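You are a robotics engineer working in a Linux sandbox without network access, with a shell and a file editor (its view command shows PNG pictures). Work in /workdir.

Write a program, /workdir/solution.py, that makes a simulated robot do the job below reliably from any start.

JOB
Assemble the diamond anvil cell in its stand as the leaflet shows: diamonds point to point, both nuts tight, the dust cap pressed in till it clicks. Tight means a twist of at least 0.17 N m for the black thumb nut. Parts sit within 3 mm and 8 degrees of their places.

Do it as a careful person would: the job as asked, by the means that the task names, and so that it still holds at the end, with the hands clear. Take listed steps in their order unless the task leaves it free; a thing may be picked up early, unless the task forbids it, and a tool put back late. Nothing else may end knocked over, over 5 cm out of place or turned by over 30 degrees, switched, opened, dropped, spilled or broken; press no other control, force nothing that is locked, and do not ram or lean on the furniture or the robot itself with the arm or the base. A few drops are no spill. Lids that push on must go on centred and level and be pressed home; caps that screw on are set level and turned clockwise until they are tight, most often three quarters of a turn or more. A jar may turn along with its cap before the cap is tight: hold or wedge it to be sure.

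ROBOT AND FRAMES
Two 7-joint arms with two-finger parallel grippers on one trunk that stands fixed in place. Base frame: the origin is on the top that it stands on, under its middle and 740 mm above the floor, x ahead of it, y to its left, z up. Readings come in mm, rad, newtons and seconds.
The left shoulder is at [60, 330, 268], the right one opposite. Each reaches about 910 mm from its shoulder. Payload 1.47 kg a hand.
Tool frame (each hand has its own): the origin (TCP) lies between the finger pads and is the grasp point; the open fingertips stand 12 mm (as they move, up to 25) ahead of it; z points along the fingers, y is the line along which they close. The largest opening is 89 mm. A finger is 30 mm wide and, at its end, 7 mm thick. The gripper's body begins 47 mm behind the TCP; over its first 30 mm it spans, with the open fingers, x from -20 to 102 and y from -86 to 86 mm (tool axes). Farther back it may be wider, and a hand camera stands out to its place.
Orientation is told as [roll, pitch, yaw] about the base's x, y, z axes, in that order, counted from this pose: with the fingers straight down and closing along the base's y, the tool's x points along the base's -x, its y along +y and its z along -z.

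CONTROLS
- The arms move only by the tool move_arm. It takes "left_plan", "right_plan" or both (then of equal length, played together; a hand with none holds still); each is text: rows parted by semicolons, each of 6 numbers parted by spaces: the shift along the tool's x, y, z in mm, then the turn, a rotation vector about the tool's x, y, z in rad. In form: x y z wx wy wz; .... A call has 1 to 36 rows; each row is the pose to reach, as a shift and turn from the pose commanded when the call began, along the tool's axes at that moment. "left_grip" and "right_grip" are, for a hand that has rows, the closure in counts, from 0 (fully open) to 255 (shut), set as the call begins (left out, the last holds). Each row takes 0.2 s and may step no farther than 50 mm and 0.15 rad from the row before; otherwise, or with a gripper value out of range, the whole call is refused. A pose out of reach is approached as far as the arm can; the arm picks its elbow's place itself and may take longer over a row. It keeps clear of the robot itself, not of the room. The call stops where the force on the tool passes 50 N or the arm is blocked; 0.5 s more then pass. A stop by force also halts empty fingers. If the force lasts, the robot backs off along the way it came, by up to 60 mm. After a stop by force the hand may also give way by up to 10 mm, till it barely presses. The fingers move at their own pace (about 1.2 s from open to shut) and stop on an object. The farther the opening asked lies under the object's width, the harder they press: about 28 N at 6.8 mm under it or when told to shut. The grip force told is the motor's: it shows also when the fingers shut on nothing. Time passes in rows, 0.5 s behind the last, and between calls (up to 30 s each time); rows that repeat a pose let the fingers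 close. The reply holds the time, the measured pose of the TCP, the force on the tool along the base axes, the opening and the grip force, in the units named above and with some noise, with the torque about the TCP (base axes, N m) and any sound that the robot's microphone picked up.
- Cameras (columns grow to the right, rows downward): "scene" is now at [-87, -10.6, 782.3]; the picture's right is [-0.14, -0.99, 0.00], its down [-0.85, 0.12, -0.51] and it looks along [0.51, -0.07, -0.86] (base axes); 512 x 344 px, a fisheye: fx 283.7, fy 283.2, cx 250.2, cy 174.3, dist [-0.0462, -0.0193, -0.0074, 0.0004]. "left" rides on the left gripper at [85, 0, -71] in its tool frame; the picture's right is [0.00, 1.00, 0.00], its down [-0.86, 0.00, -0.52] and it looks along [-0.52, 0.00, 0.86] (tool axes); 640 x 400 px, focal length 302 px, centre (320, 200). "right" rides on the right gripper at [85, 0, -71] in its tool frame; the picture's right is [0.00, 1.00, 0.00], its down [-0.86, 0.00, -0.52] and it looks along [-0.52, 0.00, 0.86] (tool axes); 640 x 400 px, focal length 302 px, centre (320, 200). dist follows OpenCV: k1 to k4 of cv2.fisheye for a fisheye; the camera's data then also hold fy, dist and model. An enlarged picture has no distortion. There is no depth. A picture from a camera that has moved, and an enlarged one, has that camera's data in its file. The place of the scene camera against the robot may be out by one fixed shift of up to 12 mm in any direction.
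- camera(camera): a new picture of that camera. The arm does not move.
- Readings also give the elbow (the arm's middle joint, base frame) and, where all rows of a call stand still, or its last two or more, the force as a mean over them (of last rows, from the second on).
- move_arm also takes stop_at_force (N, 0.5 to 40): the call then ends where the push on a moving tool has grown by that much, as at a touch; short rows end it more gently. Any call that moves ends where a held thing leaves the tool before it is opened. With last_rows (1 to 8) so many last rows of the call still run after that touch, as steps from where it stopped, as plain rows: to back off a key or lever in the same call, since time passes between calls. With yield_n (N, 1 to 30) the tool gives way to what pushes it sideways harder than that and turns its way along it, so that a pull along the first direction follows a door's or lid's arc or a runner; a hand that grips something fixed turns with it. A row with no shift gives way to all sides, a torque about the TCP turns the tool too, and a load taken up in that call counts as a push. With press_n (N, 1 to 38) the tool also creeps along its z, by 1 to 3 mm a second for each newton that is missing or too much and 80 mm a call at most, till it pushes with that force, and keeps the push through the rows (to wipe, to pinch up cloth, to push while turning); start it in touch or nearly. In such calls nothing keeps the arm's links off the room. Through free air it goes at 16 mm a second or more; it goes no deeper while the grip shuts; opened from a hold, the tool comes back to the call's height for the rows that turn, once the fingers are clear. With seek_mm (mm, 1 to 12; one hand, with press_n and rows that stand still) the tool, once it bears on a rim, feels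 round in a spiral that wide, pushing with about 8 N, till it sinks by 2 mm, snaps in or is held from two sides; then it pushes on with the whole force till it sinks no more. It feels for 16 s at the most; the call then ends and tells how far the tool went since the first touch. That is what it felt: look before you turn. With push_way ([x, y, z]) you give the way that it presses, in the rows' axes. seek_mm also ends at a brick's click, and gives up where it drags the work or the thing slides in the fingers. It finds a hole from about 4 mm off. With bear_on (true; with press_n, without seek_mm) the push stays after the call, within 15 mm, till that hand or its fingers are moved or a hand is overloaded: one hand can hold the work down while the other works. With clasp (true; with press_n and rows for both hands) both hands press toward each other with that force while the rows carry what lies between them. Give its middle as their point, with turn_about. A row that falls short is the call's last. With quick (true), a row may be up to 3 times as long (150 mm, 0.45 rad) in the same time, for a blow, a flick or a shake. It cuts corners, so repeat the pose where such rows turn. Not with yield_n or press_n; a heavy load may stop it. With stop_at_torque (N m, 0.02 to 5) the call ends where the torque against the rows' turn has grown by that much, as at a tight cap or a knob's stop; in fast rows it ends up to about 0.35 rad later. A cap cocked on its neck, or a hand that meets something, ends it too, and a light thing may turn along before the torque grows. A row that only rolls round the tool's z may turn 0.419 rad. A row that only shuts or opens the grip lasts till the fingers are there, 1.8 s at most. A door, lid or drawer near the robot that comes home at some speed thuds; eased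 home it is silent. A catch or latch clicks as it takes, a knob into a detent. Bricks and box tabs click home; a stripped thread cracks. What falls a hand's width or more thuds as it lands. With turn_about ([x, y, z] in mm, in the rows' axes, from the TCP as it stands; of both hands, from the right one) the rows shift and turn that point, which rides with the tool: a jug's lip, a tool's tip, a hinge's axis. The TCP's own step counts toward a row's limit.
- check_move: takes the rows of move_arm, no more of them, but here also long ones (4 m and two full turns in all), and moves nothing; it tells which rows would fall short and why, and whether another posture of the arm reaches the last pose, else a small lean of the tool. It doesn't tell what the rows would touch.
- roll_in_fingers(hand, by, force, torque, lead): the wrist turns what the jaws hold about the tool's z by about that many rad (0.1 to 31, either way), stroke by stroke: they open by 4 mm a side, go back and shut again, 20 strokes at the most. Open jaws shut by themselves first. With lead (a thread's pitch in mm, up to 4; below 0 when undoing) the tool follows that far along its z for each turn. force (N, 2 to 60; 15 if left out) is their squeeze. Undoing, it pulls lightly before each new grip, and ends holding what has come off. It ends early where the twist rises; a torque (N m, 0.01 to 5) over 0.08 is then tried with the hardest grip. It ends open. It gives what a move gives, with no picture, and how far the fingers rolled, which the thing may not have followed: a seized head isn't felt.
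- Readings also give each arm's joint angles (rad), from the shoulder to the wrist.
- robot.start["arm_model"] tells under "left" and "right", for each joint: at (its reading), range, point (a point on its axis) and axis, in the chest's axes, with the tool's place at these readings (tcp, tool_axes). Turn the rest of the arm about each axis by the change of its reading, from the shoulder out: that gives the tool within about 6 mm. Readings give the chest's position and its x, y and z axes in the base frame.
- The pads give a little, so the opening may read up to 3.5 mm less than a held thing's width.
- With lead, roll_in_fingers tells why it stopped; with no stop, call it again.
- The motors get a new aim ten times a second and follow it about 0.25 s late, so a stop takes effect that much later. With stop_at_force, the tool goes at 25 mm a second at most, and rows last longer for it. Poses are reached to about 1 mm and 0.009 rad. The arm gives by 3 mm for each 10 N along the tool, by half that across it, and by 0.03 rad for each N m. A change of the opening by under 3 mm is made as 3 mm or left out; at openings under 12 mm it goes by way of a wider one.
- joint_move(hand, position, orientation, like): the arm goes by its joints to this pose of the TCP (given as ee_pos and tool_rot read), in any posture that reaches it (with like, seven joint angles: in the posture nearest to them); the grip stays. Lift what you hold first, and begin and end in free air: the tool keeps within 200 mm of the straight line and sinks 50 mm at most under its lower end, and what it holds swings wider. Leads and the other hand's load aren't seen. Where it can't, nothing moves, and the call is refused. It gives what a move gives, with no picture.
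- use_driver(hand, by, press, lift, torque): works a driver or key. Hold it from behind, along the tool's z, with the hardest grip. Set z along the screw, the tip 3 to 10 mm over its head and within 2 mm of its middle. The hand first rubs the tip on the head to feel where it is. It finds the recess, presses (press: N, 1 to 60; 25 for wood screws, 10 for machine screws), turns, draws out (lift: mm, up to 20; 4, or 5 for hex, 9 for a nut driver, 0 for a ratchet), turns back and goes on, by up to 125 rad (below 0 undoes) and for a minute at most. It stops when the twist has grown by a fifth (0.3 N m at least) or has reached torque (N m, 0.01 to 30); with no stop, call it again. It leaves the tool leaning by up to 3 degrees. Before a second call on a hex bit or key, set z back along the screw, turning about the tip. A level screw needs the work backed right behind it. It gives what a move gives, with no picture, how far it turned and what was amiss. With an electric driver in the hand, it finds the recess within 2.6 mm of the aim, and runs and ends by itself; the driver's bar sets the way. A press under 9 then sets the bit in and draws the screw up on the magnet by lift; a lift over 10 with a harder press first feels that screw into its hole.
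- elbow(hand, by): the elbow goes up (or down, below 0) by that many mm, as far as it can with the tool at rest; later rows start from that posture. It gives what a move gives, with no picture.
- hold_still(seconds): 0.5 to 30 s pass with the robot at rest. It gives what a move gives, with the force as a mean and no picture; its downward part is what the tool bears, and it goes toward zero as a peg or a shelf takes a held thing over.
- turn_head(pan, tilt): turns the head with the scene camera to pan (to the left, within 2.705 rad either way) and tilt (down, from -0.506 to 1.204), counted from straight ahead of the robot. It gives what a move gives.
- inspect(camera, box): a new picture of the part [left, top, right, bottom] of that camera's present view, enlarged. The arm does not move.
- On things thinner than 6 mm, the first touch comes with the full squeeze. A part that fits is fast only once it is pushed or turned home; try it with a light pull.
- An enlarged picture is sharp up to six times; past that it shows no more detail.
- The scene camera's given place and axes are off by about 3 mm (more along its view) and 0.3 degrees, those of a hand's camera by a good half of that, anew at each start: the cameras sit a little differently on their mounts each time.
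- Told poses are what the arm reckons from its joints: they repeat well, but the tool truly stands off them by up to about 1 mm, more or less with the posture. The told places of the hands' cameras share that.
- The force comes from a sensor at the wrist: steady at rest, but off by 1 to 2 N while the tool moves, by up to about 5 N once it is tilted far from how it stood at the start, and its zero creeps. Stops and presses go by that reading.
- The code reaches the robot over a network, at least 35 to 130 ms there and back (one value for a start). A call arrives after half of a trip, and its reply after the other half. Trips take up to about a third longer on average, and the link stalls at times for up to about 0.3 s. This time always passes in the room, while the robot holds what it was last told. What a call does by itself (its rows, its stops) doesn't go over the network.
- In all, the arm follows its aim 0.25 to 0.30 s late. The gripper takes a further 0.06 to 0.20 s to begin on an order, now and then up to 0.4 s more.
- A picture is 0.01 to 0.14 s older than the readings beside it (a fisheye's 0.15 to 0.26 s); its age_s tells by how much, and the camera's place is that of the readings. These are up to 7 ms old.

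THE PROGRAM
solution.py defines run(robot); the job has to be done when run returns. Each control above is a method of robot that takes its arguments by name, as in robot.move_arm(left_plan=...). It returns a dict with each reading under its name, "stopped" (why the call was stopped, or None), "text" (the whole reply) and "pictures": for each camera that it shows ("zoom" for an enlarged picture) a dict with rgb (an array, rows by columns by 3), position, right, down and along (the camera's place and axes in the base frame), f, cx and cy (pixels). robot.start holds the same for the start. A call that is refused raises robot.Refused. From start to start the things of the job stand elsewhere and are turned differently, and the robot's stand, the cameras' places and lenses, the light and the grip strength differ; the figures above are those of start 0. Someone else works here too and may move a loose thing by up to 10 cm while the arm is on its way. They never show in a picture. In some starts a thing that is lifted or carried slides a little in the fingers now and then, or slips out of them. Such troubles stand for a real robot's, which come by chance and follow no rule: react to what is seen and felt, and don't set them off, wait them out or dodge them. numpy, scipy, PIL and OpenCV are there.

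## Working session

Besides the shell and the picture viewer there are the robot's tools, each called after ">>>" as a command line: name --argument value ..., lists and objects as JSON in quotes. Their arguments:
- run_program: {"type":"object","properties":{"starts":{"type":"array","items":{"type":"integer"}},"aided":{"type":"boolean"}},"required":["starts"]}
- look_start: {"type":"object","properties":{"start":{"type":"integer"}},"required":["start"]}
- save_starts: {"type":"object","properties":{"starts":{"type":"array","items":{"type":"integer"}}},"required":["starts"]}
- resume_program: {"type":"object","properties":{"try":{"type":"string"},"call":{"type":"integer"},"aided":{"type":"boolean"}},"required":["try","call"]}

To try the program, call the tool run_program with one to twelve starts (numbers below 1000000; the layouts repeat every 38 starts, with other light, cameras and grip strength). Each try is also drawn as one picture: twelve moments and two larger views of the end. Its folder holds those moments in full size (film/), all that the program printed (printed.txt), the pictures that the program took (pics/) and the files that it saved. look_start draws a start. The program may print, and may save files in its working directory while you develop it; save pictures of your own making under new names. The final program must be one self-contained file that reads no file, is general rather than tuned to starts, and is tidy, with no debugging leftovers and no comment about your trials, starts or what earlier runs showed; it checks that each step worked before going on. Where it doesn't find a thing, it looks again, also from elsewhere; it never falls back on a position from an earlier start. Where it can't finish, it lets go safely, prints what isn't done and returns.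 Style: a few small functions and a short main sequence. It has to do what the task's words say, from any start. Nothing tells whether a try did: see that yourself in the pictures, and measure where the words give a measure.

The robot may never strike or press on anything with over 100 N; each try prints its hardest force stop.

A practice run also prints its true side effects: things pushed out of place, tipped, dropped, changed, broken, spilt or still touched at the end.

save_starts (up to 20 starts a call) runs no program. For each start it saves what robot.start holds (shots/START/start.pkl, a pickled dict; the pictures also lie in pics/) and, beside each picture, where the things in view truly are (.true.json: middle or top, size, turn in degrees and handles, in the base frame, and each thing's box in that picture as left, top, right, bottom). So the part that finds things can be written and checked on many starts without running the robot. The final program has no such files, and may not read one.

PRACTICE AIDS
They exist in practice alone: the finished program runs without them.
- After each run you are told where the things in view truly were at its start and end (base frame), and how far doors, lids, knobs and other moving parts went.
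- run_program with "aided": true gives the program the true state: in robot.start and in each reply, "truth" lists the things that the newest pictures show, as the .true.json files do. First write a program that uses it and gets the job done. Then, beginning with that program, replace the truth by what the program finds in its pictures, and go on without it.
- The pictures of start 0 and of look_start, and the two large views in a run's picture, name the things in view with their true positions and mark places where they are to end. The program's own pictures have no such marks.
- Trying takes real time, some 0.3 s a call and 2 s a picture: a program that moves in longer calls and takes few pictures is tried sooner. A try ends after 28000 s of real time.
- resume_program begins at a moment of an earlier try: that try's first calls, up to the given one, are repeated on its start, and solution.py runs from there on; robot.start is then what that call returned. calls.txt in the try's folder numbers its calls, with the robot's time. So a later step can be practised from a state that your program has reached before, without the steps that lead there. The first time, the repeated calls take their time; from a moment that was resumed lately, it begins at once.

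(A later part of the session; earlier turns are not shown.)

>>> resume_program --try "036_start40" --call 194 --aided true

```text
start 40: the program ran to its end; ended at 364 s after 13 calls; force stops 0; side effects: none; picture: runs/037_start40/film.png
truly, at the start (base frame, mm): blue loading stand middle [203.0, -51.0, 13.0], turned 19.0 degrees; studded platen middle [275.0, 156.0, 46.0], turned -88.0 degrees; drilled platen middle [177.0, 176.0, 12.0], turned 41.0 degrees; copper gasket ring middle [156.0, -210.0, 15.0], turned 3.0 degrees; blue spring stack middle [363.0, -294.0, 5.0], turned 154.0 degrees; guide pin middle [312.0, -241.0, 38.0], turned 84.0 degrees; black thumb nut middle [349.0, -369.0, 8.0], turned -84.0 degrees; black thumb nut middle [281.0, -338.0, 16.0], turned 98.0 degrees; sponge middle [433.0, -604.0, 126.0]; lint-free cloth middle [241.0, -583.0, 111.0], its own corners [[329.0, -656.0, 111.0], [314.0, -499.0, 112.0], [157.0, -512.0, 113.0], [172.0, -668.0, 111.0]], 100% lying open; anvil cell leaflet middle [520.0, -81.0, 133.0], turned -89.0 degrees; sponge middle [543.0, -614.0, 126.0]; lint-free cloth middle [221.0, -781.0, 111.0], its own corners [[300.0, -865.0, 114.0], [304.0, -707.0, 111.0], [147.0, -701.0, 112.0], [143.0, -858.0, 111.0]], 100% lying open; service report middle [463.0, -808.0, 110.0], its own corners [[359.0, -732.0, 110.0], [358.0, -880.0, 110.0], [568.0, -883.0, 110.0], [569.0, -735.0, 111.0]], 100% lying open; platen board middle [293.0, 118.0, 4.0], turned -94.0 degrees; anvil board middle [246.0, -259.0, 11.0], turned -96.0 degrees
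truly, at the end (base frame, mm): blue loading stand middle [203.0, -51.0, 13.0], turned 19.0 degrees; diamond anvil middle [240.0, -171.0, 16.0], turned 84.0 degrees; studded platen middle [203.0, -51.0, 57.0], turned 20.0 degrees; drilled platen middle [177.0, 176.0, 12.0], turned 41.0 degrees; diamond anvil middle [257.0, -235.0, 18.0], turned 84.0 degrees; copper gasket ring middle [156.0, -210.0, 15.0], turned 3.0 degrees; guide pin middle [317.0, -193.0, 38.0], turned 84.0 degrees; blue spring stack middle [363.0, -294.0, 5.0], turned 154.0 degrees; guide pin middle [312.0, -241.0, 38.0], turned 84.0 degrees; blue spring stack middle [236.0, -356.0, 13.0], turned 62.0 degrees; black thumb nut middle [349.0, -369.0, 8.0], turned -84.0 degrees; black thumb nut middle [281.0, -338.0, 16.0], turned 98.0 degrees; anvil board middle [246.0, -259.0, 11.0], turned -96.0 degrees; blue lab t-shirt middle [493.0, 333.0, 48.0], its own corners (two of the hem, then the upper outer ends) [[495.0, 428.0, 8.0], [511.0, 321.0, 6.0], [372.0, 426.0, 16.0], [560.0, 396.0, 5.0]], the middle of its top edge [450.0, 226.0, 8.0], 12% lying open; laundry basket middle [470.0, 327.0, 45.0], turned 174.0 degrees; lint-free cloth middle [241.0, -583.0, 111.0], its own corners [[329.0, -656.0, 111.0], [314.0, -499.0, 112.0], [157.0, -512.0, 113.0], [172.0, -668.0, 111.0]], 100% lying open
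start [ 134. -148.   51.] [ -4. -37.] elb [  82. -394.  558.] model [  72. -396.  558.] q [1.8, -0.4, -0.1, 3.1, -0.9, 0.9, 2.6] 
raised [ 134. -148.   51.] [ -4. -37.] elb [  82. -394.  558.] model [  72. -396.  558.] q [1.8, -0.4, -0.1, 3.1, -0.9, 0.9, 2.6] 
row [ 134. -147.   80.] [ -4. -37.] elb [ 102. -439.  542.] model [  86. -444.  542.] q [1.9, -0.6, -0.1, 3.1, -0.8, 1.1, 2.5] 
row [ 134. -148.  110.] [ -4. -37.] elb [ 116. -475.  522.] model [ 100. -480.  522.] q [1.9, -0.7, -0.1, 3.1, -0.7, 1.2, 2.4] 
row [ 134. -148.  139.] [ -4. -37.] elb [ 129. -495.  506.] model [ 110. -501.  507.] q [1.9, -0.8, -0.1, 3.0, -0.7, 1.3, 2.3] 
row [ 166. -148.  140.] [ -5. -37.] elb [ 118. -513.  496.] model [  81. -519.  497.] q [1.8, -0.9, -0.1, 3.0, -0.8, 1.3, 2.2] 
row [ 197. -148.  140.] [ -4. -37.] elb [ 108. -523.  490.] model [  46. -524.  493.] q [1.8, -0.9, -0.2, 3.1, -0.9, 1.3, 2.1] 
row [ 229. -148.  140.] [ -4. -37.] elb [  95. -525.  490.] model [  11. -512.  499.] q [1.7, -0.9, -0.3, 3.1, -1.0, 1.2, 2.1] 
row [ 260. -147.  140.] [ -4. -37.] elb [  82. -518.  498.] model [ -15. -484.  511.] q [1.6, -0.8, -0.4, 3.0, -1.1, 1.1, 2.0] 
row [ 265. -177.  140.] [ -4. -34.] elb [  64. -566.  449.] model [ -61. -508.  474.] q [1.5, -1.1, -0.5, 3.1, -1.1, 1.2, 1.8] 
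row [ 271. -206.  140.] [ -4. -31.] elb [  28. -596.  397.] model [-116. -502.  436.] q [1.3, -1.3, -0.6, 3.2, -1.1, 1.3, 1.6] 
row [ 278. -235.  140.] [ -3. -28.] elb [  75. -627.  263.] model [-173. -454.  406.] q [1.5, -1.7, -0.8, 3.2, -1.3, 1.7, 1.5] 
row [ 283. -257.  141.] [ -3. -26.] elb [  59. -624.  219.] model [-196. -412.  395.] q [1.4, -1.9, -0.9, 3.2, -1.3, 1.8, 1.4] stopped in row 1 (right hand):
row [ 289. -295.  163.] [ -2. -22.] elb [   3. -618.  220.] model [-214. -358.  382.] q [1.2, -1.9, -0.8, 3.1, -1.2, 1.8, 1.2] 
raised [ 289. -295.  163.] [ -2. -22.] elb [  -4. -618.  227.] model [-214. -358.  382.] q [1.2, -1.8, -0.8, 3.1, -1.2, 1.8, 1.2]
```

```bash
cd /workdir && wc -l src/* && cat src/a_head.py src/e_arm.py
```

```text
  119 src/a_head.py
  102 src/b_solid.py
   76 src/c_models.py
  328 src/d_vision.py
  209 src/e_arm.py
   59 src/f_ground.py
  131 src/g_bench.py
  174 src/h_survey.py
  200 src/i_hands.py
  110 src/j_main.py
 1508 total
"""Assemble the diamond anvil cell in its loading stand, in the leaflet's order.

Every thing is found by fitting a model of its edges to pictures from the hand cameras.
Lengths are in mm, angles in rad; a pose is a 4 x 4 matrix in the base frame.
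"""
import copy
import re
from collections import namedtuple
from functools import lru_cache
from itertools import islice, product

import cv2
import numpy as np
from scipy import ndimage
from scipy.spatial.transform import Rotation

PI = np.pi
UP = np.array([0.0, 0.0, 1.0])
SIDES, CORNERS = (1, -1), ((1, 1), (1, -1), (-1, 1), (-1, -1))
inv, norm = np.linalg.inv, np.linalg.norm


class Trouble(Exception):
    """A step did not work out as planned."""


# ---------------------------------------------------------------- geometry

def pose(at=(0, 0, 0), turn=(0, 0, 0)):
    """The pose with this origin and this rotation vector."""
    T = np.eye(4)
    T[:3, :3] = Rotation.from_rotvec(turn).as_matrix()
    T[:3, 3] = at
    return T


def spin(angle):
    return pose(turn=(0, 0, angle))


def shifted(T, by):
    return pose(by) @ T


def moved_to(T, at):
    return shifted(T, np.asarray(at) - T[:3, 3])


def along(T, by):
    return T @ pose((0, 0, by))


def apply(T, points):
    return np.asarray(points) @ T[:3, :3].T + T[:3, 3]


def rotvec(T):
    return Rotation.from_matrix(T[:3, :3]).as_rotvec()


def unit(v):
    return v / np.maximum(np.linalg.norm(v, axis=-1, keepdims=True), 1e-9)


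def wrap(angle, period=2 * PI):
    return (angle + period / 2) % period - period / 2


def heading(v):
    return np.arctan2(v[1], v[0])


def tilt(T):
    return np.arccos(np.clip(T[2, 2], -1, 1))


def apart(a, b):
    """Level distance between two points."""
    return np.hypot(a[0] - b[0], a[1] - b[1])


def between(A, B):
    """How far two poses are apart, with a turn counted as the way that it moves a point 150 mm off."""
    return norm((A - B)[:3, 3]) + 150 * norm(rotvec(inv(A) @ B))


def leaning(angle, toward):
    """The rotation that leans the z axis by an angle toward a heading."""
    return pose(turn=angle * np.array([-np.sin(toward), np.cos(toward), 0]))


def leanings(angles, spacing):
    """Rotations that spread the z axis evenly over the cones of these angles."""
    return [leaning(a, h) for a in angles
            for h in np.linspace(0, 2 * PI, max(1, round(2 * PI * np.sin(a) / spacing)), endpoint=False)]


def grid(centre, half, cell):
    """Points on the level plane through centre; rows run along x, columns along y."""
    n = round(half / cell)
    return np.moveaxis(np.mgrid[-n:n + 1, -n:n + 1, :1][..., 0], 0, -1) * cell + centre


def disc(radius):
    return (np.hypot(*np.mgrid[-radius:radius + 1, -radius:radius + 1]) < radius + 0.5).astype(np.uint8)


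def peaks(values, points, count, spacing):
    """The highest values on a grid of points, with their points, some way apart."""
    found = []
    for _ in range(count):
        at = np.unravel_index(values.argmax(), values.shape)
        found.append((values[at], points[at]))
        values = np.where(norm((points - points[at])[..., :2], axis=-1) < spacing, -np.inf, values)
    return found


FLIP = pose(turn=(0, PI, 0))



# ---------------------------------------------------------------- the arms

LENS = np.array([85.0, 0, -71])
WIDE_OPEN = 88.7
UPPER_ARM, FOREARM, FOREARM_CRANK, HAND_LENGTH, WRIST_OFFSET = 297.7, 351.2, 0.2225, 247, 76
TRUNK_SLANT = (-0.17, 0)
Posture = namedtuple("Posture", "wrist elbow bend easy_yaw")


def tool(at, yaw, pitch=0):
    """A pose of the tool with its fingers down; a positive pitch swings the camera's side up."""
    return pose(at) @ spin(yaw) @ pose(turn=(0, pitch, 0)) @ FLIP


def viewpoint(point, distance, yaw, slant, pitch=0):
    """The tool's pose from which its camera sees a point at a slant from the fingers' direction."""
    T = tool((0, 0, 0), yaw, pitch)
    return moved_to(T, point - apply(T, LENS + distance * np.array([-np.sin(slant), 0, np.cos(slant)])))


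def lean_and_yaw(T):
    """A tool's rotation as a turn about the vertical, followed by a lean (a level rotation vector)."""
    upright = T @ FLIP
    lean = leaning(tilt(upright), heading(upright[:3, 2]))
    return rotvec(lean), heading((inv(lean) @ upright)[:3, 0])


def tip(opening):
    """How far the fingertips stand ahead of the TCP."""
    return np.interp(opening, (0, 12, 26, 33, 47, 61, 75, 89), (24.6, 25.5, 25.5, 24.9, 23.5, 21.2, 17.3, 12.5))


def fingers(opening):
    """Blocks in the tool's frame: two fingertips, two fingers, then their links."""
    return [(0, s * (opening + thick) / 2, wide / 2, thick / 2, tip(opening) - back, tip(opening) - front)
            for wide, thick, front, back in ((30, 7, 0, 12), (30, 13, 11, 42), (32, 26, 42, 62), (38, 42, 62, 90))
            for s in SIDES]


class Arm:
    def __init__(self, robot, name):
        self.robot, self.name = robot, name
        self.side = 1 if name == "left" else -1
        self.shoulder = np.array([60, 330 * self.side, 268])
        self.mount, self.white, self.load, self.heard_click = np.eye(4), None, None, False
        self.way_back, self.shut = [], False
        self.read(robot.start)
        self.lens = View(robot.start["pictures"][name], self)
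        self.lens.told = inv(self.pose) @ self.lens.told

    def read(self, reply):
        self.reply = reply
        turn = Rotation.from_euler("xyz", reply[self.name + "_tool_rot"]).as_rotvec()
        self.aim = self.pose = pose(reply[self.name + "_ee_pos"], turn) @ FLIP
        if self.load and (abs(reply[self.name + "_gripper_width"] - self.opening) > 3 or "left the tool" in reply["text"]):
            self.load = None
        self.opening = reply[self.name + "_gripper_width"]
        self.winding = self.side * reply[self.name + "_joint angles"][6]
        self.heard_click |= "snap" in (reply.get("heard") or "")
        return reply

    @property
    def held(self):
        """What the hand holds, in the base frame: one thing or none."""
        return [Thing(self.load.solid, self.pose @ self.load.pose)] if self.load else []

    @property
    def stride(self):
        return 20 if self.load else 40

    def outward(self, point):
        """The yaw that turns the camera's side away from the shoulder, with the hand over this point."""
        return heading(point - self.shoulder) + PI

    def off_base(self, T, room):
        """The level shift that brings a pose this far from the axis of the arm's base, if it is nearer."""
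        return max(0, room - apart(T[:3, 3], self.shoulder)) * unit((T[:3, 3] - self.shoulder) * (1, 1, 0))

    def above(self, T, by):
        """The pose from which the fingers come down to T: in the plane of their pads, and off the arm's base."""
        way = UP + self.off_base(T, 130) / 28
        return shifted(T, by * unit(way - way @ T[:3, 1] * T[:3, 1]))

    def posture(self, T):
        """The arm with its elbow at the highest: also the wrist's bend, and the yaw in the middle of its range."""
        back = self.shoulder - along(T, -HAND_LENGTH)[:3, 3]
        for _ in range(4):
            aside = unit(back - back @ T[:3, 2] * T[:3, 2])
            wrist = along(T, -HAND_LENGTH)[:3, 3] + WRIST_OFFSET * aside
            span, inward = norm(self.shoulder - wrist), unit(self.shoulder - wrist)
            rise = np.arccos(min(1, (span ** 2 + FOREARM ** 2 - UPPER_ARM ** 2) / (2 * span * FOREARM)))
            upward = unit(UP - inward[2] * inward)
            to_elbow, back = (np.cos(a) * inward + np.sin(a) * upward for a in (rise, rise + FOREARM_CRANK))
        easy_yaw = heading(apply(pose(turn=-lean_and_yaw(T)[0]), -aside)) + PI
        return Posture(wrist, wrist + FOREARM * to_elbow, np.arctan2(back @ aside, -back @ T[:3, 2]), easy_yaw)

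    def rows(self, poses):
        rows, last = [], np.zeros(3)
        for T in poses:
            step = inv(self.aim) @ T
            last = min((rotvec(step) + 2 * PI * k * unit(rotvec(step)) for k in (0, 1, -1)), key=lambda v: norm(v - last))
            rows.append(" ".join(f"{v:.4f}" for v in (*step[:3, 3], *last)))
        return {self.name + "_plan": "; ".join(rows)}

    def play(self, poses, opening=None, **options):
        """One call of move_arm. The aim is kept by reckoning, since the pose that is read jitters about it."""
        if opening is not None:
            options[self.name + "_grip"], self.shut = round(255 * (1 - min(opening / WIDE_OPEN, 1))), opening == 0
        trust = max(0.3, 1 - 60 / (60 + norm(poses[-1][:3, 3] - self.aim[:3, 3])))
        reply = self.read(self.robot.move_arm(**self.rows(poses), **options))
        off = inv(poses[-1]) @ self.pose
        if not reply["stopped"] and "press_n" not in options and norm(off[:3, 3]) < 2.5 and norm(rotvec(off)) < 0.03:
            self.aim = poses[-1] @ pose(trust * off[:3, 3], trust * rotvec(off))
        return reply

    def path(self, goals, stride, turn=0.13):
        """Poses that lead through the goals in short steps, with the wrist kept inside its range."""
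        (lean, yaw), at, poses = lean_and_yaw(self.aim), self.aim[:3, 3], []
        yaw += 2 * PI * round((self.winding + self.posture(self.aim).easy_yaw - yaw) / (2 * PI))
        for goal in goals:
            (new_lean, new_yaw), to = lean_and_yaw(goal), goal[:3, 3]
            new_yaw += 2 * PI * round((self.posture(goal).easy_yaw - new_yaw) / (2 * PI))
            n = int(max(norm(to - at) / stride, np.hypot(norm(new_lean - lean), new_yaw - yaw) / turn) + 0.999)
            poses += [pose(at + k * (to - at), lean + k * (new_lean - lean)) @ spin(yaw + k * (new_yaw - yaw)) @ FLIP
                      for k in np.arange(1, n + 1) / n]
            at, lean, yaw = to, new_lean, new_yaw
        return poses or [self.aim]

    def margins(self, T):
        """How far a pose is from the ends of the joints and from the robot itself: 0 at a limit, 1 well inside it."""
        wrist, elbow, bend, easy_yaw = self.posture(T)
        from_trunk = min(apart(p, np.multiply(TRUNK_SLANT, p[2])) for p in np.linspace(elbow, wrist, 5))
        from_other = min(apart(p, self.shoulder * (1, -1, 1)) for p in (wrist, apply(T, LENS)))
        return np.array([(3 - abs(wrap(lean_and_yaw(T)[1] - easy_yaw))) / 0.3, (bend - 0.2) / 0.25, (from_trunk - 125) / 50,
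                         (apart(wrist, self.shoulder) - 115) / 40, (from_other - 170) / 40,
                         (640 - norm(wrist - self.shoulder)) / 40])

    def strain(self, T):
        """A cost for leaning the hand and for nearing the arm's limits."""
        margins = self.margins(T)
        return (PI - tilt(T)) ** 2 - 0.03 * margins[0] + 5 * np.maximum(1 - margins, 0).sum() if margins.min() > 0 else np.inf

    def can(self, *goals):
        """Whether the arm gets through these poses with its elbow up, leaving out one row on the way at most."""
        poses = self.path(goals, 40)
        if min(self.margins(T).min() for T in poses) < min(0, self.margins(self.aim).min()) - 0.1:
            return False
        self.raise_elbow()
        poses = poses[::-1 - len(poses) // 36][::-1]
        short = re.search(r"fall short: rows? (\d+)(,)?", self.robot.check_move(**self.rows(poses))["text"])
        return not short or not short[2] and int(short[1]) < len(poses) - 1

    def sag(self):
        return self.posture(self.pose).elbow[2] - self.reply[self.name + "_elbow"][2]

    def raise_elbow(self):
        if self.sag() > 12:
            self.reply = self.robot.elbow(hand=self.name, by=300)

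    def follow(self, poses, opening=None):
        """Play poses, a few at a time while the hand leans, cutting a corner that the arm cannot reach into.

        Tells what hindered the arm, if anything did.
        """
        size, cuts = 36 if all(T[2, 2] < -0.85 for T in poses) else 6, 0
        while poses:
            batch, poses = poses[:size], poses[size:]
            self.raise_elbow()
            if self.play(batch, opening)["stopped"]:
                return self.reply["stopped"]
            if between(self.pose, batch[-1]) > 10:
                cuts, ahead = cuts + 1, batch[np.argmin([between(self.pose, T) for T in batch]):] + poses
                poses = self.path(ahead[min(cuts, len(ahead) - 1):], 45, 0.14)
            if cuts > 3 or self.sag() > 150:
                return "fell short"

    def go(self, *goals, stride=None, opening=None):
        """Move through free air. Where the arm does not get through, it goes back the way it came."""
        poses = [self.aim, *self.path(goals, stride or self.stride)]
        hindrance = self.follow(poses[1:] + poses[-1:] * 2, opening)
        if hindrance == "fell short":
            reached = np.argmin([between(self.pose, T) for T in poses])
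            self.follow(self.path(poses[reached::-1] + (self.way_back if reached < 8 else []), 45, 0.14))
            self.way_back = []
        if hindrance:
            raise Trouble(f"the {self.name} arm {hindrance}")

    def feel(self, goal, force, stride=4):
        """Go toward a pose till something pushes back. Tells whether something did."""
        stop = self.play(self.path([goal], stride, 0.05)[:36], stop_at_force=force)["stopped"]
        if stop and ("left the tool" in stop or "blocked" in stop):
            raise Trouble(f"the {self.name} arm {stop}")
        return bool(stop)

    def grip(self, opening):
        self.play([self.aim], opening)

    def view(self, centre=None, half=None):
        """A picture from the hand's camera: the whole, or an enlarged part that spans half to each side of a point."""
        if centre is None:
            picture = self.robot.camera(camera=self.name)["pictures"][self.name]
        else:
            ball = apply(inv(self.pose), centre) + half * np.r_[np.eye(3), -np.eye(3)] @ self.lens.camera[:3, :3].T
            pixels = np.clip(self.lens.project(ball), 0, self.lens.rgb.shape[1::-1])
            box = [int(v) for v in (*pixels.min(0), *pixels.max(0))]
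            picture = self.robot.inspect(camera=self.name, box=box)["pictures"]["zoom"]
        return View(picture, self).without([Thing(Solid(blocks=fingers(self.opening)[:6]), self.pose)], 0)
```

```bash
cd /workdir && cat src/g_bench.py
```

```text
# ---------------------------------------------------------------- the bench

PARKED = {"left": tool((330, 330, 280), PI), "right": tool((330, -500, 320), PI)}
LOOKOUTS = {"left": [tool((400, 110, 300), PI, 0.2), tool((290, 60, 300), PI), tool((260, 10, 300), PI / 2)],
            "right": [tool((420, -260, 300), PI, 0.2), tool((290, -240, 300), PI), tool((260, -170, 300), -PI / 2)]}
SMALL_PART, TALLEST_PART, TALLEST_THING = 24, 96, 320
Option = namedtuple("Option", "cost arm pose detail")


def alike(A, B, closeness=1):
    return (norm((A - B)[:3], axis=0) < closeness * np.array([0.63, 0.63, 0.245, 40])).all()


class Bench:
    """Both arms, and what is known about the things in front of them."""

    def __init__(self, robot):
        self.arms = [Arm(robot, name) for name in ("left", "right")]
        self.unparked, self.surveys, self.lost = set(self.arms), 0, True
        self.boards, self.scenery, self.loose, self.done, self.fastened = [], [], [], [], []
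        self.stand = self.ground = self.step = None
        self.first_views, self.spent_grasps, self.examined = [], [], []

    @property
    def seat(self):
        return self.stand @ self.step.pose

    @property
    def cell(self):
        return [Thing(STAND, self.stand)] + [Thing(step.solid, self.stand @ step.pose) for step in self.done]

    @property
    def closed(self):
        return any(step.solid is DRILLED for step in self.done)

    def remap(self):
        self.ground = Ground(self.boards + self.scenery + self.cell + self.loose)

    def add(self, part=None):
        self.loose += [part] if part else []
        self.remap()

    def use(self, arm):
        """Park every arm but this one."""
        for other in [a for a in self.arms if a in self.unparked and a is not arm]:
            other.go(*self.route(other, PARKED[other.name]))
            other.way_back = []
        self.unparked = {arm}

    def clearances(self, arm, poses):
        """The least heights of the tool at these poses. A part is carried low, so that it cannot fall far."""
        points = np.concatenate([*hand_points(round(arm.opening)), *([arm.load.box()] if arm.load else hand_points(20))])
        swept = np.array([apply(T, points) - T[2, 3] * UP for T in poses])
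        heights, unknown = self.ground.height(swept, 14), SMALL_PART if arm.load and not self.lost else TALLEST_PART
        return (np.maximum(heights * (heights < TALLEST_THING), unknown) - swept[..., 2]).max(1) + 14

    def route(self, arm, goal):
        """Up, out from between the arms' bases, across and down to a goal, over everything on the way."""
        def way_out(T):
            T = shifted(T, arm.off_base(T, 125))
            return T, shifted(T, (max(0, 260 - T[0, 3]) * (between(arm.aim, goal) > 150), 0, 0))

        if self.ground is None:
            return [goal]
        poses = [way_out(arm.aim)[0], *arm.path([way_out(arm.aim)[1], *way_out(goal)[::-1]], arm.stride)]
        levels = ndimage.maximum_filter1d(self.clearances(arm, poses), 3)
        levels = np.minimum(np.maximum.accumulate(levels), np.maximum.accumulate(levels[::-1])[::-1])
        levels = np.maximum(levels, min(arm.aim[2, 3], goal[2, 3]) if arm.load else [T[2, 3] for T in poses])
        return [moved_to(T, (*T[:2, 3], level)) for T, level in zip(poses, levels)] + [goal]

    def travel(self, arm, goal, opening=None):
        """Take a hand to a goal; where that is cramped, it comes down slowly."""
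        self.use(arm)
        route, cramped = self.route(arm, goal), self.ground and self.ground.crowding(goal, opening or arm.opening) > 1
        arm.go(*route[:-1] if cramped else route, opening=opening)
        arm.way_back = route[-2:len(route) // 3:-1]
        if cramped:
            arm.go(goal, stride=8)

    def options(self, arms, T, opening, cost=0, detail=None):
        """What it costs each of these arms to take a pose."""
        cost += self.ground.crowding(T, opening) if T[2, 2] < -0.19 else np.inf
        return [Option(cost + arm.strain(T) + 10 * (arm is not arms[0]), arm, T, detail) for arm in arms if cost < np.inf]

    def choose(self, options, limit=1.7 * TOUCH):
        """The cheapest option that its arm can reach. Ones close to an option that it cannot reach come last."""
        options, missed = sorted((o for o in options if o.cost < limit), key=lambda o: o.cost), []
        for closeness, option in product((1, 0.25), options):
            if len(missed) < 200 and not any(o.arm is option.arm and alike(o.pose, option.pose, closeness) for o in missed):
                self.use(option.arm)
                if option.arm.can(*self.route(option.arm, option.arm.above(option.pose, 30)), option.pose):
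                    return option
                missed.append(option)
        raise Trouble("there is no room for the hand")

    def nearest_arms(self, point):
        return sorted(self.arms, key=lambda arm: apart(arm.shoulder, point) - 60 * (arm in self.unparked))

    def viewpoints(self, arms, point, earlier):
        """Options for a free sight of a point, at a good angle to an earlier view."""
        for arm, swing, (slant, pitch), distance in product(arms, np.arange(-2.4, 2.5, 0.4),
                                                            ((0.5, 0), (0.3, -0.3), (0.25, -0.5)), (240, 300)):
            T = viewpoint(point, distance, arm.outward(point) + swing + 0.2 * np.sin(self.surveys), slant, pitch)
            sight = unit(apply(T, LENS) - point)
            hidden = self.ground.gap(point + np.outer(np.arange(14, 200, 2), sight), 1) < 0
            angles = [np.arccos(min(1, sight @ unit(view.camera[:3, 3] - point))) for view in earlier]
            cost = 3 * hidden - pitch + distance / 60 + 6 * sum(abs(a - 0.72) for a in angles) + 10 * (arm is not arms[0])
            yield from self.options([arm], T, WIDE_OPEN, cost + 0.4 * abs(abs(swing) - 0.8))

    def look(self, point, half):
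        """Two enlarged views of a point, from different sides."""
        views, arms = [], self.nearest_arms(point)
        for _ in range(2):
            option = self.choose(self.viewpoints(arms, point, views))
            self.travel(option.arm, option.pose, WIDE_OPEN)
            views.append(option.arm.view(point, half))
            views[-1].blockers = [thing for thing in self.boards + self.cell + self.loose if apart(thing.at, point) < 150]
        return views

    def look_round(self):
        """Views of the whole bench, each time from somewhat other places."""
        views, phase = [], 2.4 * self.surveys
        change = pose((25 * np.cos(phase) - 25, 50 * np.sin(phase), 0), (0, 0, 0.4 * np.sin(2 * phase)))
        self.surveys += 1
        for arm in self.arms:
            for T in LOOKOUTS[arm.name]:
                self.travel(arm, T @ change, WIDE_OPEN)
                views.append(arm.view())
        return views
```

```bash
cd /workdir && cat src/f_ground.py src/i_hands.py src/j_main.py
```

```text
# ---------------------------------------------------------------- room for the hand

TOUCH = 30


@lru_cache(None)
def hand_points(opening):
    """Points on the fingers, and points on the rest of the gripper, its camera and the wrist."""
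    blocks = fingers(opening) + [(8, 0, 28, 52, -125, -47), (72, 0, 38, 18, -100, -47)]
    wrist = [circle(0, 0, z, 38 if z > -150 else 50)[:, 0] for z in range(-80, -320, -14)]
    return skin(blocks[:4], 3.5), np.concatenate([skin(blocks[4:], 12), *wrist])


class Ground:
    """The heights of some things on a map with cells of 1 mm, also grown sideways by a few margins."""
    CORNER, SIZE = np.array([-250, -850]), np.array([1100, 1600])

    def __init__(self, things):
        heights = np.zeros(self.SIZE, np.float32)
        for piece in sorted([p for thing in things for p in thing.pieces()], key=lambda p: p[:, 2].max()):
            cv2.fillConvexPoly(heights, cv2.convexHull(np.int32(self.cells(piece)[::-1]).T), piece[:, 2].max())
        self.maps = {margin: cv2.dilate(heights, disc(margin)) for margin in (0, 1, 3, 5, 14)}

    def cells(self, points):
        return tuple(np.clip((points[..., k] - self.CORNER[k] + 0.5).astype(int), 0, self.SIZE[k] - 1) for k in (0, 1))

    def height(self, points, margin=0):
        return self.maps[margin][self.cells(points)]

    def gap(self, points, margin):
        return (points[..., 2] - self.height(points, margin)).min()

    def crowding(self, T, opening):
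        """A cost: 0 where the hand has plenty of room, about TOUCH where it might graze something."""
        tips, rest = (apply(T, points) for points in hand_points(round(opening)))
        if self.gap(tips, 0) < -12 or self.gap(rest, 3) < 0:
            return np.inf
        wishes = (tips, 1, 1, 2, TOUCH), (tips, 3, 2, 2, 1.5), (rest, 5, 4, 10, TOUCH), (rest, 14, 15, 10, 1.5)
        return sum(weight * np.tanh(max(0, wish - self.gap(points, margin)) / scale)
                   for points, margin, wish, scale, weight in wishes)

    def free_spots(self, near, room):
        """Level places with about this much room round them, and their costs."""
        points = grid((290, -80, 0), 330, 2)
        points[..., 2] = heights = self.height(points)
        level = (self.height(points, 3) == heights) & ((heights == 0) | (abs(heights - 8) < 0.1))
        cost = np.maximum(room - 2 * ndimage.distance_transform_edt(level), 0) ** 2 / 60
        cost += norm(points - near, axis=-1) / 300 + TOUCH * (abs(points[..., :2] - (280, -90)) > (130, 230)).any(-1)
        return [(-value, point) for value, point in peaks(-cost, points, 8, 70)]

    def drape(self, views, picture):
        """A grid of points just over the ground, and the mean there of a picture that is made from each view."""
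        points = grid((280, -110, 0), 420, 2)
        points[..., 2] = ndimage.grey_opening(self.height(points), 11) + 7
        total = sum(view.covers(points) * view.sample(view.project(points), np.float32(picture(view))) for view in views)
        mean = total / (sum(view.covers(points) for view in views) + 1) / (1 + ((points[..., 0] - 280) / 280) ** 6)
        return points, ndimage.gaussian_filter(mean, 2)


# ---------------------------------------------------------------- handling

SPARE = 6
DETOUR = 9
PITCHES = np.radians(np.arange(-90, 181, 15))
Hold = namedtuple("Hold", "pose width cost")


def spins(solid):
    """The turns about its own axis that leave a part as it was."""
    return [spin(a) for a in np.linspace(0, 2 * PI, 2 if solid in PLATENS else 24, endpoint=False)]


def holds(solid, pitches):
    """Ways to have a part between the fingers: the tool's pose when the part stands upright at the origin."""
    kind, (low, high) = KINDS[solid], KINDS[solid].band
    axis, end = np.outer(np.arange(low + 0.25, high, 0.5), UP), tip(kind.width)
    approaches = [(max(high - 5, (low + high) / 2), pitch) for pitch in pitches]
    approaches += [(0, pitch) for pitch in pitches if solid is PIN and 1 < pitch < 2.2]
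    for (level, pitch), across, deep in product(approaches, (0, 5, -5, 9, -9, 12, -12), (-1, 0, 1, 2, 3.5, 5)):
        T = tool(level * UP, 0, pitch) @ pose((across, 0, deep - end))
        x, _, z = apply(inv(T), axis).T
        grip = 0.5 * np.clip(np.minimum(15 - abs(x), end - z) / 3, 0, 1).sum() + 1.5
        if grip > 3.5 and (solid is not STUDDED or pitch == across == 0 and grip < kind.bite + 0.1):
            yield Hold(T, kind.width, 0.5 * max(0, kind.bite - grip) + 0.02 * deep + 0.05 * abs(across))
    if solid is STUDDED:
        yield from [Hold(tool((STUD_X, 0, 72), s * PI / 2), 5.8, 3) for s in SIDES]
    if len(pitches) > 1 and solid not in PLATENS:
        z = solid.pieces[0][:, 2]
        for across, deep in product((0, 6, -6, 11, -11), (-3, -1, 1, 3)):
            T = tool((0, 0, (z.min() + z.max()) / 2), 0, PI / 2) @ spin(PI / 2) @ pose((across, 0, deep - end))
            yield Hold(T, np.ptp(z), 4 - deep + 0.05 * abs(across))


def seatings(bench, arms, hold):
    """Options for putting a part that is held in this way into its seat."""
    solid, seat = bench.step.solid, moved_to(bench.stand, bench.seat[:3, 3])
    askew, aside = PI - tilt(hold.pose), norm(inv(hold.pose)[:2, 3])
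    if abs(hold.pose[2, 1]) > 0.2 or solid is NUT and (askew > 0.06 or aside > 1.6):
        return []
    return [option for turn in spins(solid)
            for option in bench.options(arms, seat @ turn @ hold.pose, hold.width + SPARE, 6 * askew, turn)]


def restings(solid, hold):
    """Ways to set a held part down at the origin: the tool's poses, with a cost for how far from upright it will lie."""
    for pitch in np.radians(np.arange(-45, 76, 5)):
        T = tool((0, 0, 0), 0, pitch)
        part = Thing(solid, T @ inv(hold.pose))
        quarters = round(tilt(part.pose) / (PI / 2))
        askew = abs(tilt(part.pose) - quarters * PI / 2)
        quarters %= 2 if solid in EITHER_WAY_UP else 4
        wobble = askew / (0.33 if quarters else KINDS[solid].steady + 1e-6)
        if wobble < 1 and (quarters or solid is not PIN):
            yield 2 * DETOUR * quarters + 3 * wobble ** 2, shifted(T, (*-part.at[:2], -part.points()[:, 2].min()))


def grasps(bench, part, pitches):
    """Options for picking a part up, each with its hold and whether it can go straight to its seat from there."""
    arms, bare = bench.nearest_arms(part.at), Ground([])
    T = part.pose @ moved_to(bench.step.pose, (0, 0, 0))
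    if part.solid not in PLATENS:
        lean = min((0, PI / 2, PI), key=lambda level: abs(level - tilt(T)))
        T = pose(part.at) @ spin(heading(T[:3, 2])) @ pose(turn=(0, lean if abs(lean - tilt(T)) < 0.09 else tilt(T), 0))
    frames = [T @ end @ turn for turn in spins(part.solid) for end in [pose(), FLIP][:1 + (part.solid in EITHER_WAY_UP)]]
    for hold in holds(part.solid, pitches):
        options = [option for frame in frames if frame[2, 2] > -0.1 or part.solid not in EITHER_WAY_UP
                   for option in bench.options(arms, frame @ hold.pose, hold.width + SPARE, hold.cost)]
        if not any(option.cost < 2 * TOUCH for option in options):
            continue
        direct = min([option.cost for option in seatings(bench, arms[:1], hold)], default=np.inf)
        detour = DETOUR + min([cost + bare.crowding(T, hold.width) for cost, T in restings(part.solid, hold)], default=np.inf)
        for option in options:
            blame = 6 * sum(alike(option.pose, T) for T in bench.spent_grasps)
            yield option._replace(cost=option.cost + min(direct, detour) + blame, detail=(hold, direct < detour))


def let_go(bench, arm, rise=20):
    """Open the fingers a little and draw them up. What they held lies loose from then on."""
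    bench.add(*arm.held)
    arm.load = None
    arm.grip(arm.opening + SPARE)
    arm.go(arm.above(arm.aim, rise), stride=8)


def take_hold(bench, part):
    """Close a hand on a part. Gives its arm, and whether the part can go straight to its seat in this hold."""
    bench.nearest_arms(part.at)[0].grip(KINDS[part.solid].width + SPARE)
    try:
        _, arm, T, (hold, direct) = bench.choose(grasps(bench, part, [0]), 3)
    except Trouble:
        _, arm, T, (hold, direct) = bench.choose(grasps(bench, part, PITCHES), 3 * TOUCH)
    bench.spent_grasps.append(T)
    bench.travel(arm, arm.above(T, max(30, part.points()[:, 2].max() + 40 - T[2, 3])), hold.width + SPARE)
    arm.feel(T, 5)
    if norm(arm.pose[:3, 3] - T[:3, 3]) > 2.5:
        arm.go(arm.above(arm.aim, 20), stride=8)
        raise Trouble("the fingers did not get down to it")
    arm.grip(0)
    if abs(arm.opening - hold.width) > 2.5:
        let_go(bench, arm)
        raise Trouble("the fingers did not close on it")
    held = inv(arm.pose) @ T @ inv(hold.pose) @ moved_to(bench.step.pose, (0, 0, 0))
    arm.load = Thing(part.solid, shifted(held, (0, -(inv(arm.pose) @ T)[1, 3], 0)))
    if direct:
        bench.spent_grasps.pop()
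    return arm, direct


def pick_up(bench, part):
    """Take hold of a part and lift it, but not with the cell hanging on it."""
    arm, direct = take_hold(bench, part)
    start, in_cell = arm.aim, apart(part.at, bench.stand[:3, 3]) < 45
    if arm.feel(arm.above(start, 25), (8 if part.solid in PLATENS else 4) if in_cell else 40):
        arm.feel(start, 8)
        let_go(bench, arm)
        raise Trouble("it is stuck")
    return arm, direct


def check_hold(bench, arm):
    """See how the part really sits between the fingers."""
    solid, expected = arm.load.solid, arm.pose @ arm.load.pose
    views = [arm.view(expected[:3, 3], 60 if solid in PLATENS else 40 if solid is PIN else 22)]
    matches = [fit(solid, views, shifted(expected, -slide * UP), 0.7, (0.5, 0.5, 1, 0.01, 0.01, 0.01)) for slide in range(10)]
    match = max([*matches, sharpen(solid, views, expected, 0.32, 6)],
                key=lambda m: m.score - norm((m.pose - expected)[:3, 3]) - 60 * tilt(inv(expected) @ m.pose))
    if not convincing(match, views):
        raise Trouble("it has moved in the fingers")
    arm.load.pose = inv(arm.pose) @ match.pose


def present_hold(bench, arm):
    return Hold(moved_to(bench.step.pose, (0, 0, 0)) @ inv(arm.load.pose), arm.opening, 0)


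def landings(bench, arm):
    """Options for setting the held part down on a free spot, from which it must be easy to take or to right."""
    hold, solid = present_hold(bench, arm), arm.load.solid
    spots = bench.ground.free_spots(arm.pose[:3, 3], 70 if solid in (*PLATENS, PIN) else 42)
    for (cost, T), (way, spot), turn in product(restings(solid, hold), spots, spins(None)):
        for option in bench.options([arm], shifted(turn @ T, spot), hold.width + SPARE, cost + way):
            axis = (option.pose @ inv(hold.pose))[:3, 2]
            attitude = (heading(axis) + PI, -0.3) if abs(axis[2]) < 0.5 else (arm.outward(spot), 0)
            later = min([2 * DETOUR, *(o.cost for o in bench.options([arm], tool(spot + 36 * UP, *attitude), 30))])
            yield option._replace(cost=option.cost + later)


def set_down(bench, arm):
    """Put the held part down, as nearly upright as can be."""
    T = bench.choose(landings(bench, arm), np.inf).pose
    bench.travel(arm, shifted(T, (TALLEST_PART if bench.lost else 30) * UP))
    arm.feel(shifted(T, 5 * UP), 4) or arm.feel(shifted(T, -8 * UP), 3, 1.2)


def empty_hands(bench):
    """Put down what the hands hold. What has slipped into an unknown hold is lowered where it is."""
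    for arm in [arm for arm in bench.arms if arm.shut]:
        arm.grip(0)
        if arm.load:
            set_down(bench, arm)
        elif arm.opening > 3:
            arm.feel(moved_to(arm.aim, (*arm.aim[:2, 3], 0)), 3)
        let_go(bench, arm, 70)


def lower(arm, height):
    """Bring the held part down till the tool is at this height; where it lands on a rim, feel round for the hole."""
    for _ in range(3):
        if not arm.feel(moved_to(arm.aim, (*arm.aim[:2, 3], height - 7)), 4, 2):
            raise Trouble("it met nothing in its seat")
        if arm.pose[2, 3] < height + 1.5:
            return
        arm.play([arm.aim] * 3, press_n=8, seek_mm=3, push_way=list(-arm.aim[2, :3]))
    raise Trouble("it does not go into its seat")


def vantages(bench, arm, yaw):
    """Options for seeing the cell with a part in the hand. While the cell is open, the part is kept beside it."""
    height, offsets = (143, [(-39, 0)]) if bench.closed else (120, product((-39, 0, 25), (75, -75)))
    for offset in offsets:
        T = tool(bench.stand[:3, 3] + height * UP, yaw) @ pose((*offset, 0))
        T = shifted(T, max(0, *bench.clearances(arm, [T]) - T[2, 3]) * UP)
        yield Option(arm.strain(T) + (apart(T[:3, 3], arm.pose[:3, 3]) + T[2, 3] + offset[0] / 2) / 50, arm, T, None)


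def insert(bench, arm):
    """Carry the held part to the cell, check both in pictures and lower it into its seat."""
    solid = arm.load.solid
    _, _, T, turn = bench.choose(seatings(bench, [arm], present_hold(bench, arm)))
    bench.travel(arm, bench.choose(vantages(bench, arm, lean_and_yaw(T)[1])).pose)
    check_hold(bench, arm)
    view = arm.view(bench.stand[:3, 3] + 40 * UP, 65).without(arm.held)
    view.blockers = bench.cell
    follow_stand(bench, [view])
    T = bench.choose([o for o in seatings(bench, [arm], present_hold(bench, arm)) if np.allclose(o.detail, turn)]).pose
    bench.travel(arm, shifted(T, (KINDS[solid].run + 10) * UP))
    lower(arm, T[2, 3] + PROUD.get(solid, 0))


# ---------------------------------------------------------------- the job

THREAD_PITCH, NUT_TWIST, CAP_PUSH = 1, 0.25, 38
TRIES = 40


def in_its_seat(bench, part):
    """Whether a part stands squarely in its seat; a nut or the cap may still stand proud."""
    off = inv(bench.seat) @ part.pose
    upright = abs(off[2, 2]) if part.solid in EITHER_WAY_UP else off[2, 2]
    square = part.solid not in PLATENS or abs(off[1, 0]) < 0.06
    return square and upright > np.cos(0.1) and norm(off[:2, 3]) < 2.3 and -2.3 < off[2, 3] < PROUD.get(part.solid, 0) + 2.3


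def screw(arm, travel):
    """Turn the nut between the fingers down by so many mm at the most. Tells whether it got tight."""
    left = 2 * PI * travel / THREAD_PITCH
    while left > 0.5:
        reply = arm.read(arm.robot.roll_in_fingers(hand=arm.name, by=min(left, 31), lead=THREAD_PITCH, torque=NUT_TWIST))
        arm.load = None
        if reply["stopped"]:
            return "torque asked for" in reply["stopped"]
        left -= max(reply["fingers rolled"], 1)
    return False


def place(bench):
    """Look at the present step's part: tick it off if it sits in its place, else bring it nearer to that."""
    part = next_part(bench)
    if not in_its_seat(bench, part) and norm(part.at - bench.seat[:3, 3]) < 15:
        follow_stand(bench, bench.look(bench.stand[:3, 3] + 40 * UP, 65))
    seated, proud = in_its_seat(bench, part), part.at[2] - bench.seat[2, 3]
    if seated and (part.solid is not NUT or proud < 1.8):
        bench.done.append(bench.step)
        bench.remap()
        return
    arm, direct = (take_hold if seated else pick_up)(bench, part)
    if not seated:
        (insert if direct else set_down)(bench, arm)
    if direct and part.solid is NUT:
        screw(arm, (proud if seated else PROUD[NUT]) - 0.4)
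        bench.add(Thing(NUT, bench.seat))
    let_go(bench, arm)


def tighten(bench):
    """Tighten a nut. Both are run down first, since one alone would rock the platen on the diamonds."""
    follow_stand(bench, bench.look(bench.stand[:3, 3] + 70 * UP, 60))
    arm, square = take_hold(bench, Thing(NUT, bench.seat))
    if square and screw(arm, 2.5):
        bench.fastened.append(bench.step)
    arm.load = None
    let_go(bench, arm)


def press_home(bench):
    """Press on the cap with shut fingers, and listen for its click."""
    follow_stand(bench, bench.look(bench.stand[:3, 3] + 70 * UP, 60))
    top = bench.seat[:3, 3] + (9.3 + tip(0)) * UP
    _, arm, T, _ = bench.choose([option for turn in spins(CAP)
                                 for option in bench.options(bench.nearest_arms(top), moved_to(turn @ FLIP, top), 0)])
    bench.travel(arm, shifted(T, 20 * UP), 0)
    if not arm.feel(shifted(T, -5 * UP), 3, 2) or arm.pose[2, 3] > top[2] + 5:
        raise Trouble("the fingers did not come down on it")
    arm.play([arm.aim] * 16, press_n=CAP_PUSH)
    if not arm.heard_click:
        arm.play([along(arm.aim, 2)] * 4)
    arm.play(arm.path([along(arm.aim, -40)], 8, 0.1))
    if any(arm.heard_click for arm in bench.arms):
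        bench.fastened.append(bench.step)


JOB = [*[(place, step) for step in STEPS[:-1]], *[(tighten, step) for step in STEPS[-3:-1]],
       (place, STEPS[-1]), (press_home, STEPS[-1])]


def outstanding(bench):
    return [(action, step) for action, step in JOB if step not in (bench.done if action is place else bench.fastened)]


def attempt(robot, bench, action):
    """Tells whether an action went without trouble. After a trouble the bench has to be looked over afresh."""
    try:
        action(bench)
        return True
    except (Trouble, robot.Refused) as trouble:
        print(f"{KINDS[bench.step.solid].name}: {trouble}")
        bench.lost = True
        return False


def withdraw(bench):
    empty_hands(bench)
    bench.use(None)


def run(robot):
    bench, tries = Bench(robot), {}
    while left := outstanding(bench):
        tries = {job: tries.get(job, 0) + (job == left[0]) for job in left}
        if tries[left[0]] > TRIES:
            break
        action, bench.step = left[0]
        attempt(robot, bench, survey if bench.lost else action)
    if not any(attempt(robot, bench, withdraw) for _ in range(TRIES)):
        print("Not done: the hands are not clear")
    for action, step in left:
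        print("Not done:", action.__name__.replace("_", " "), KINDS[step.solid].name)
```

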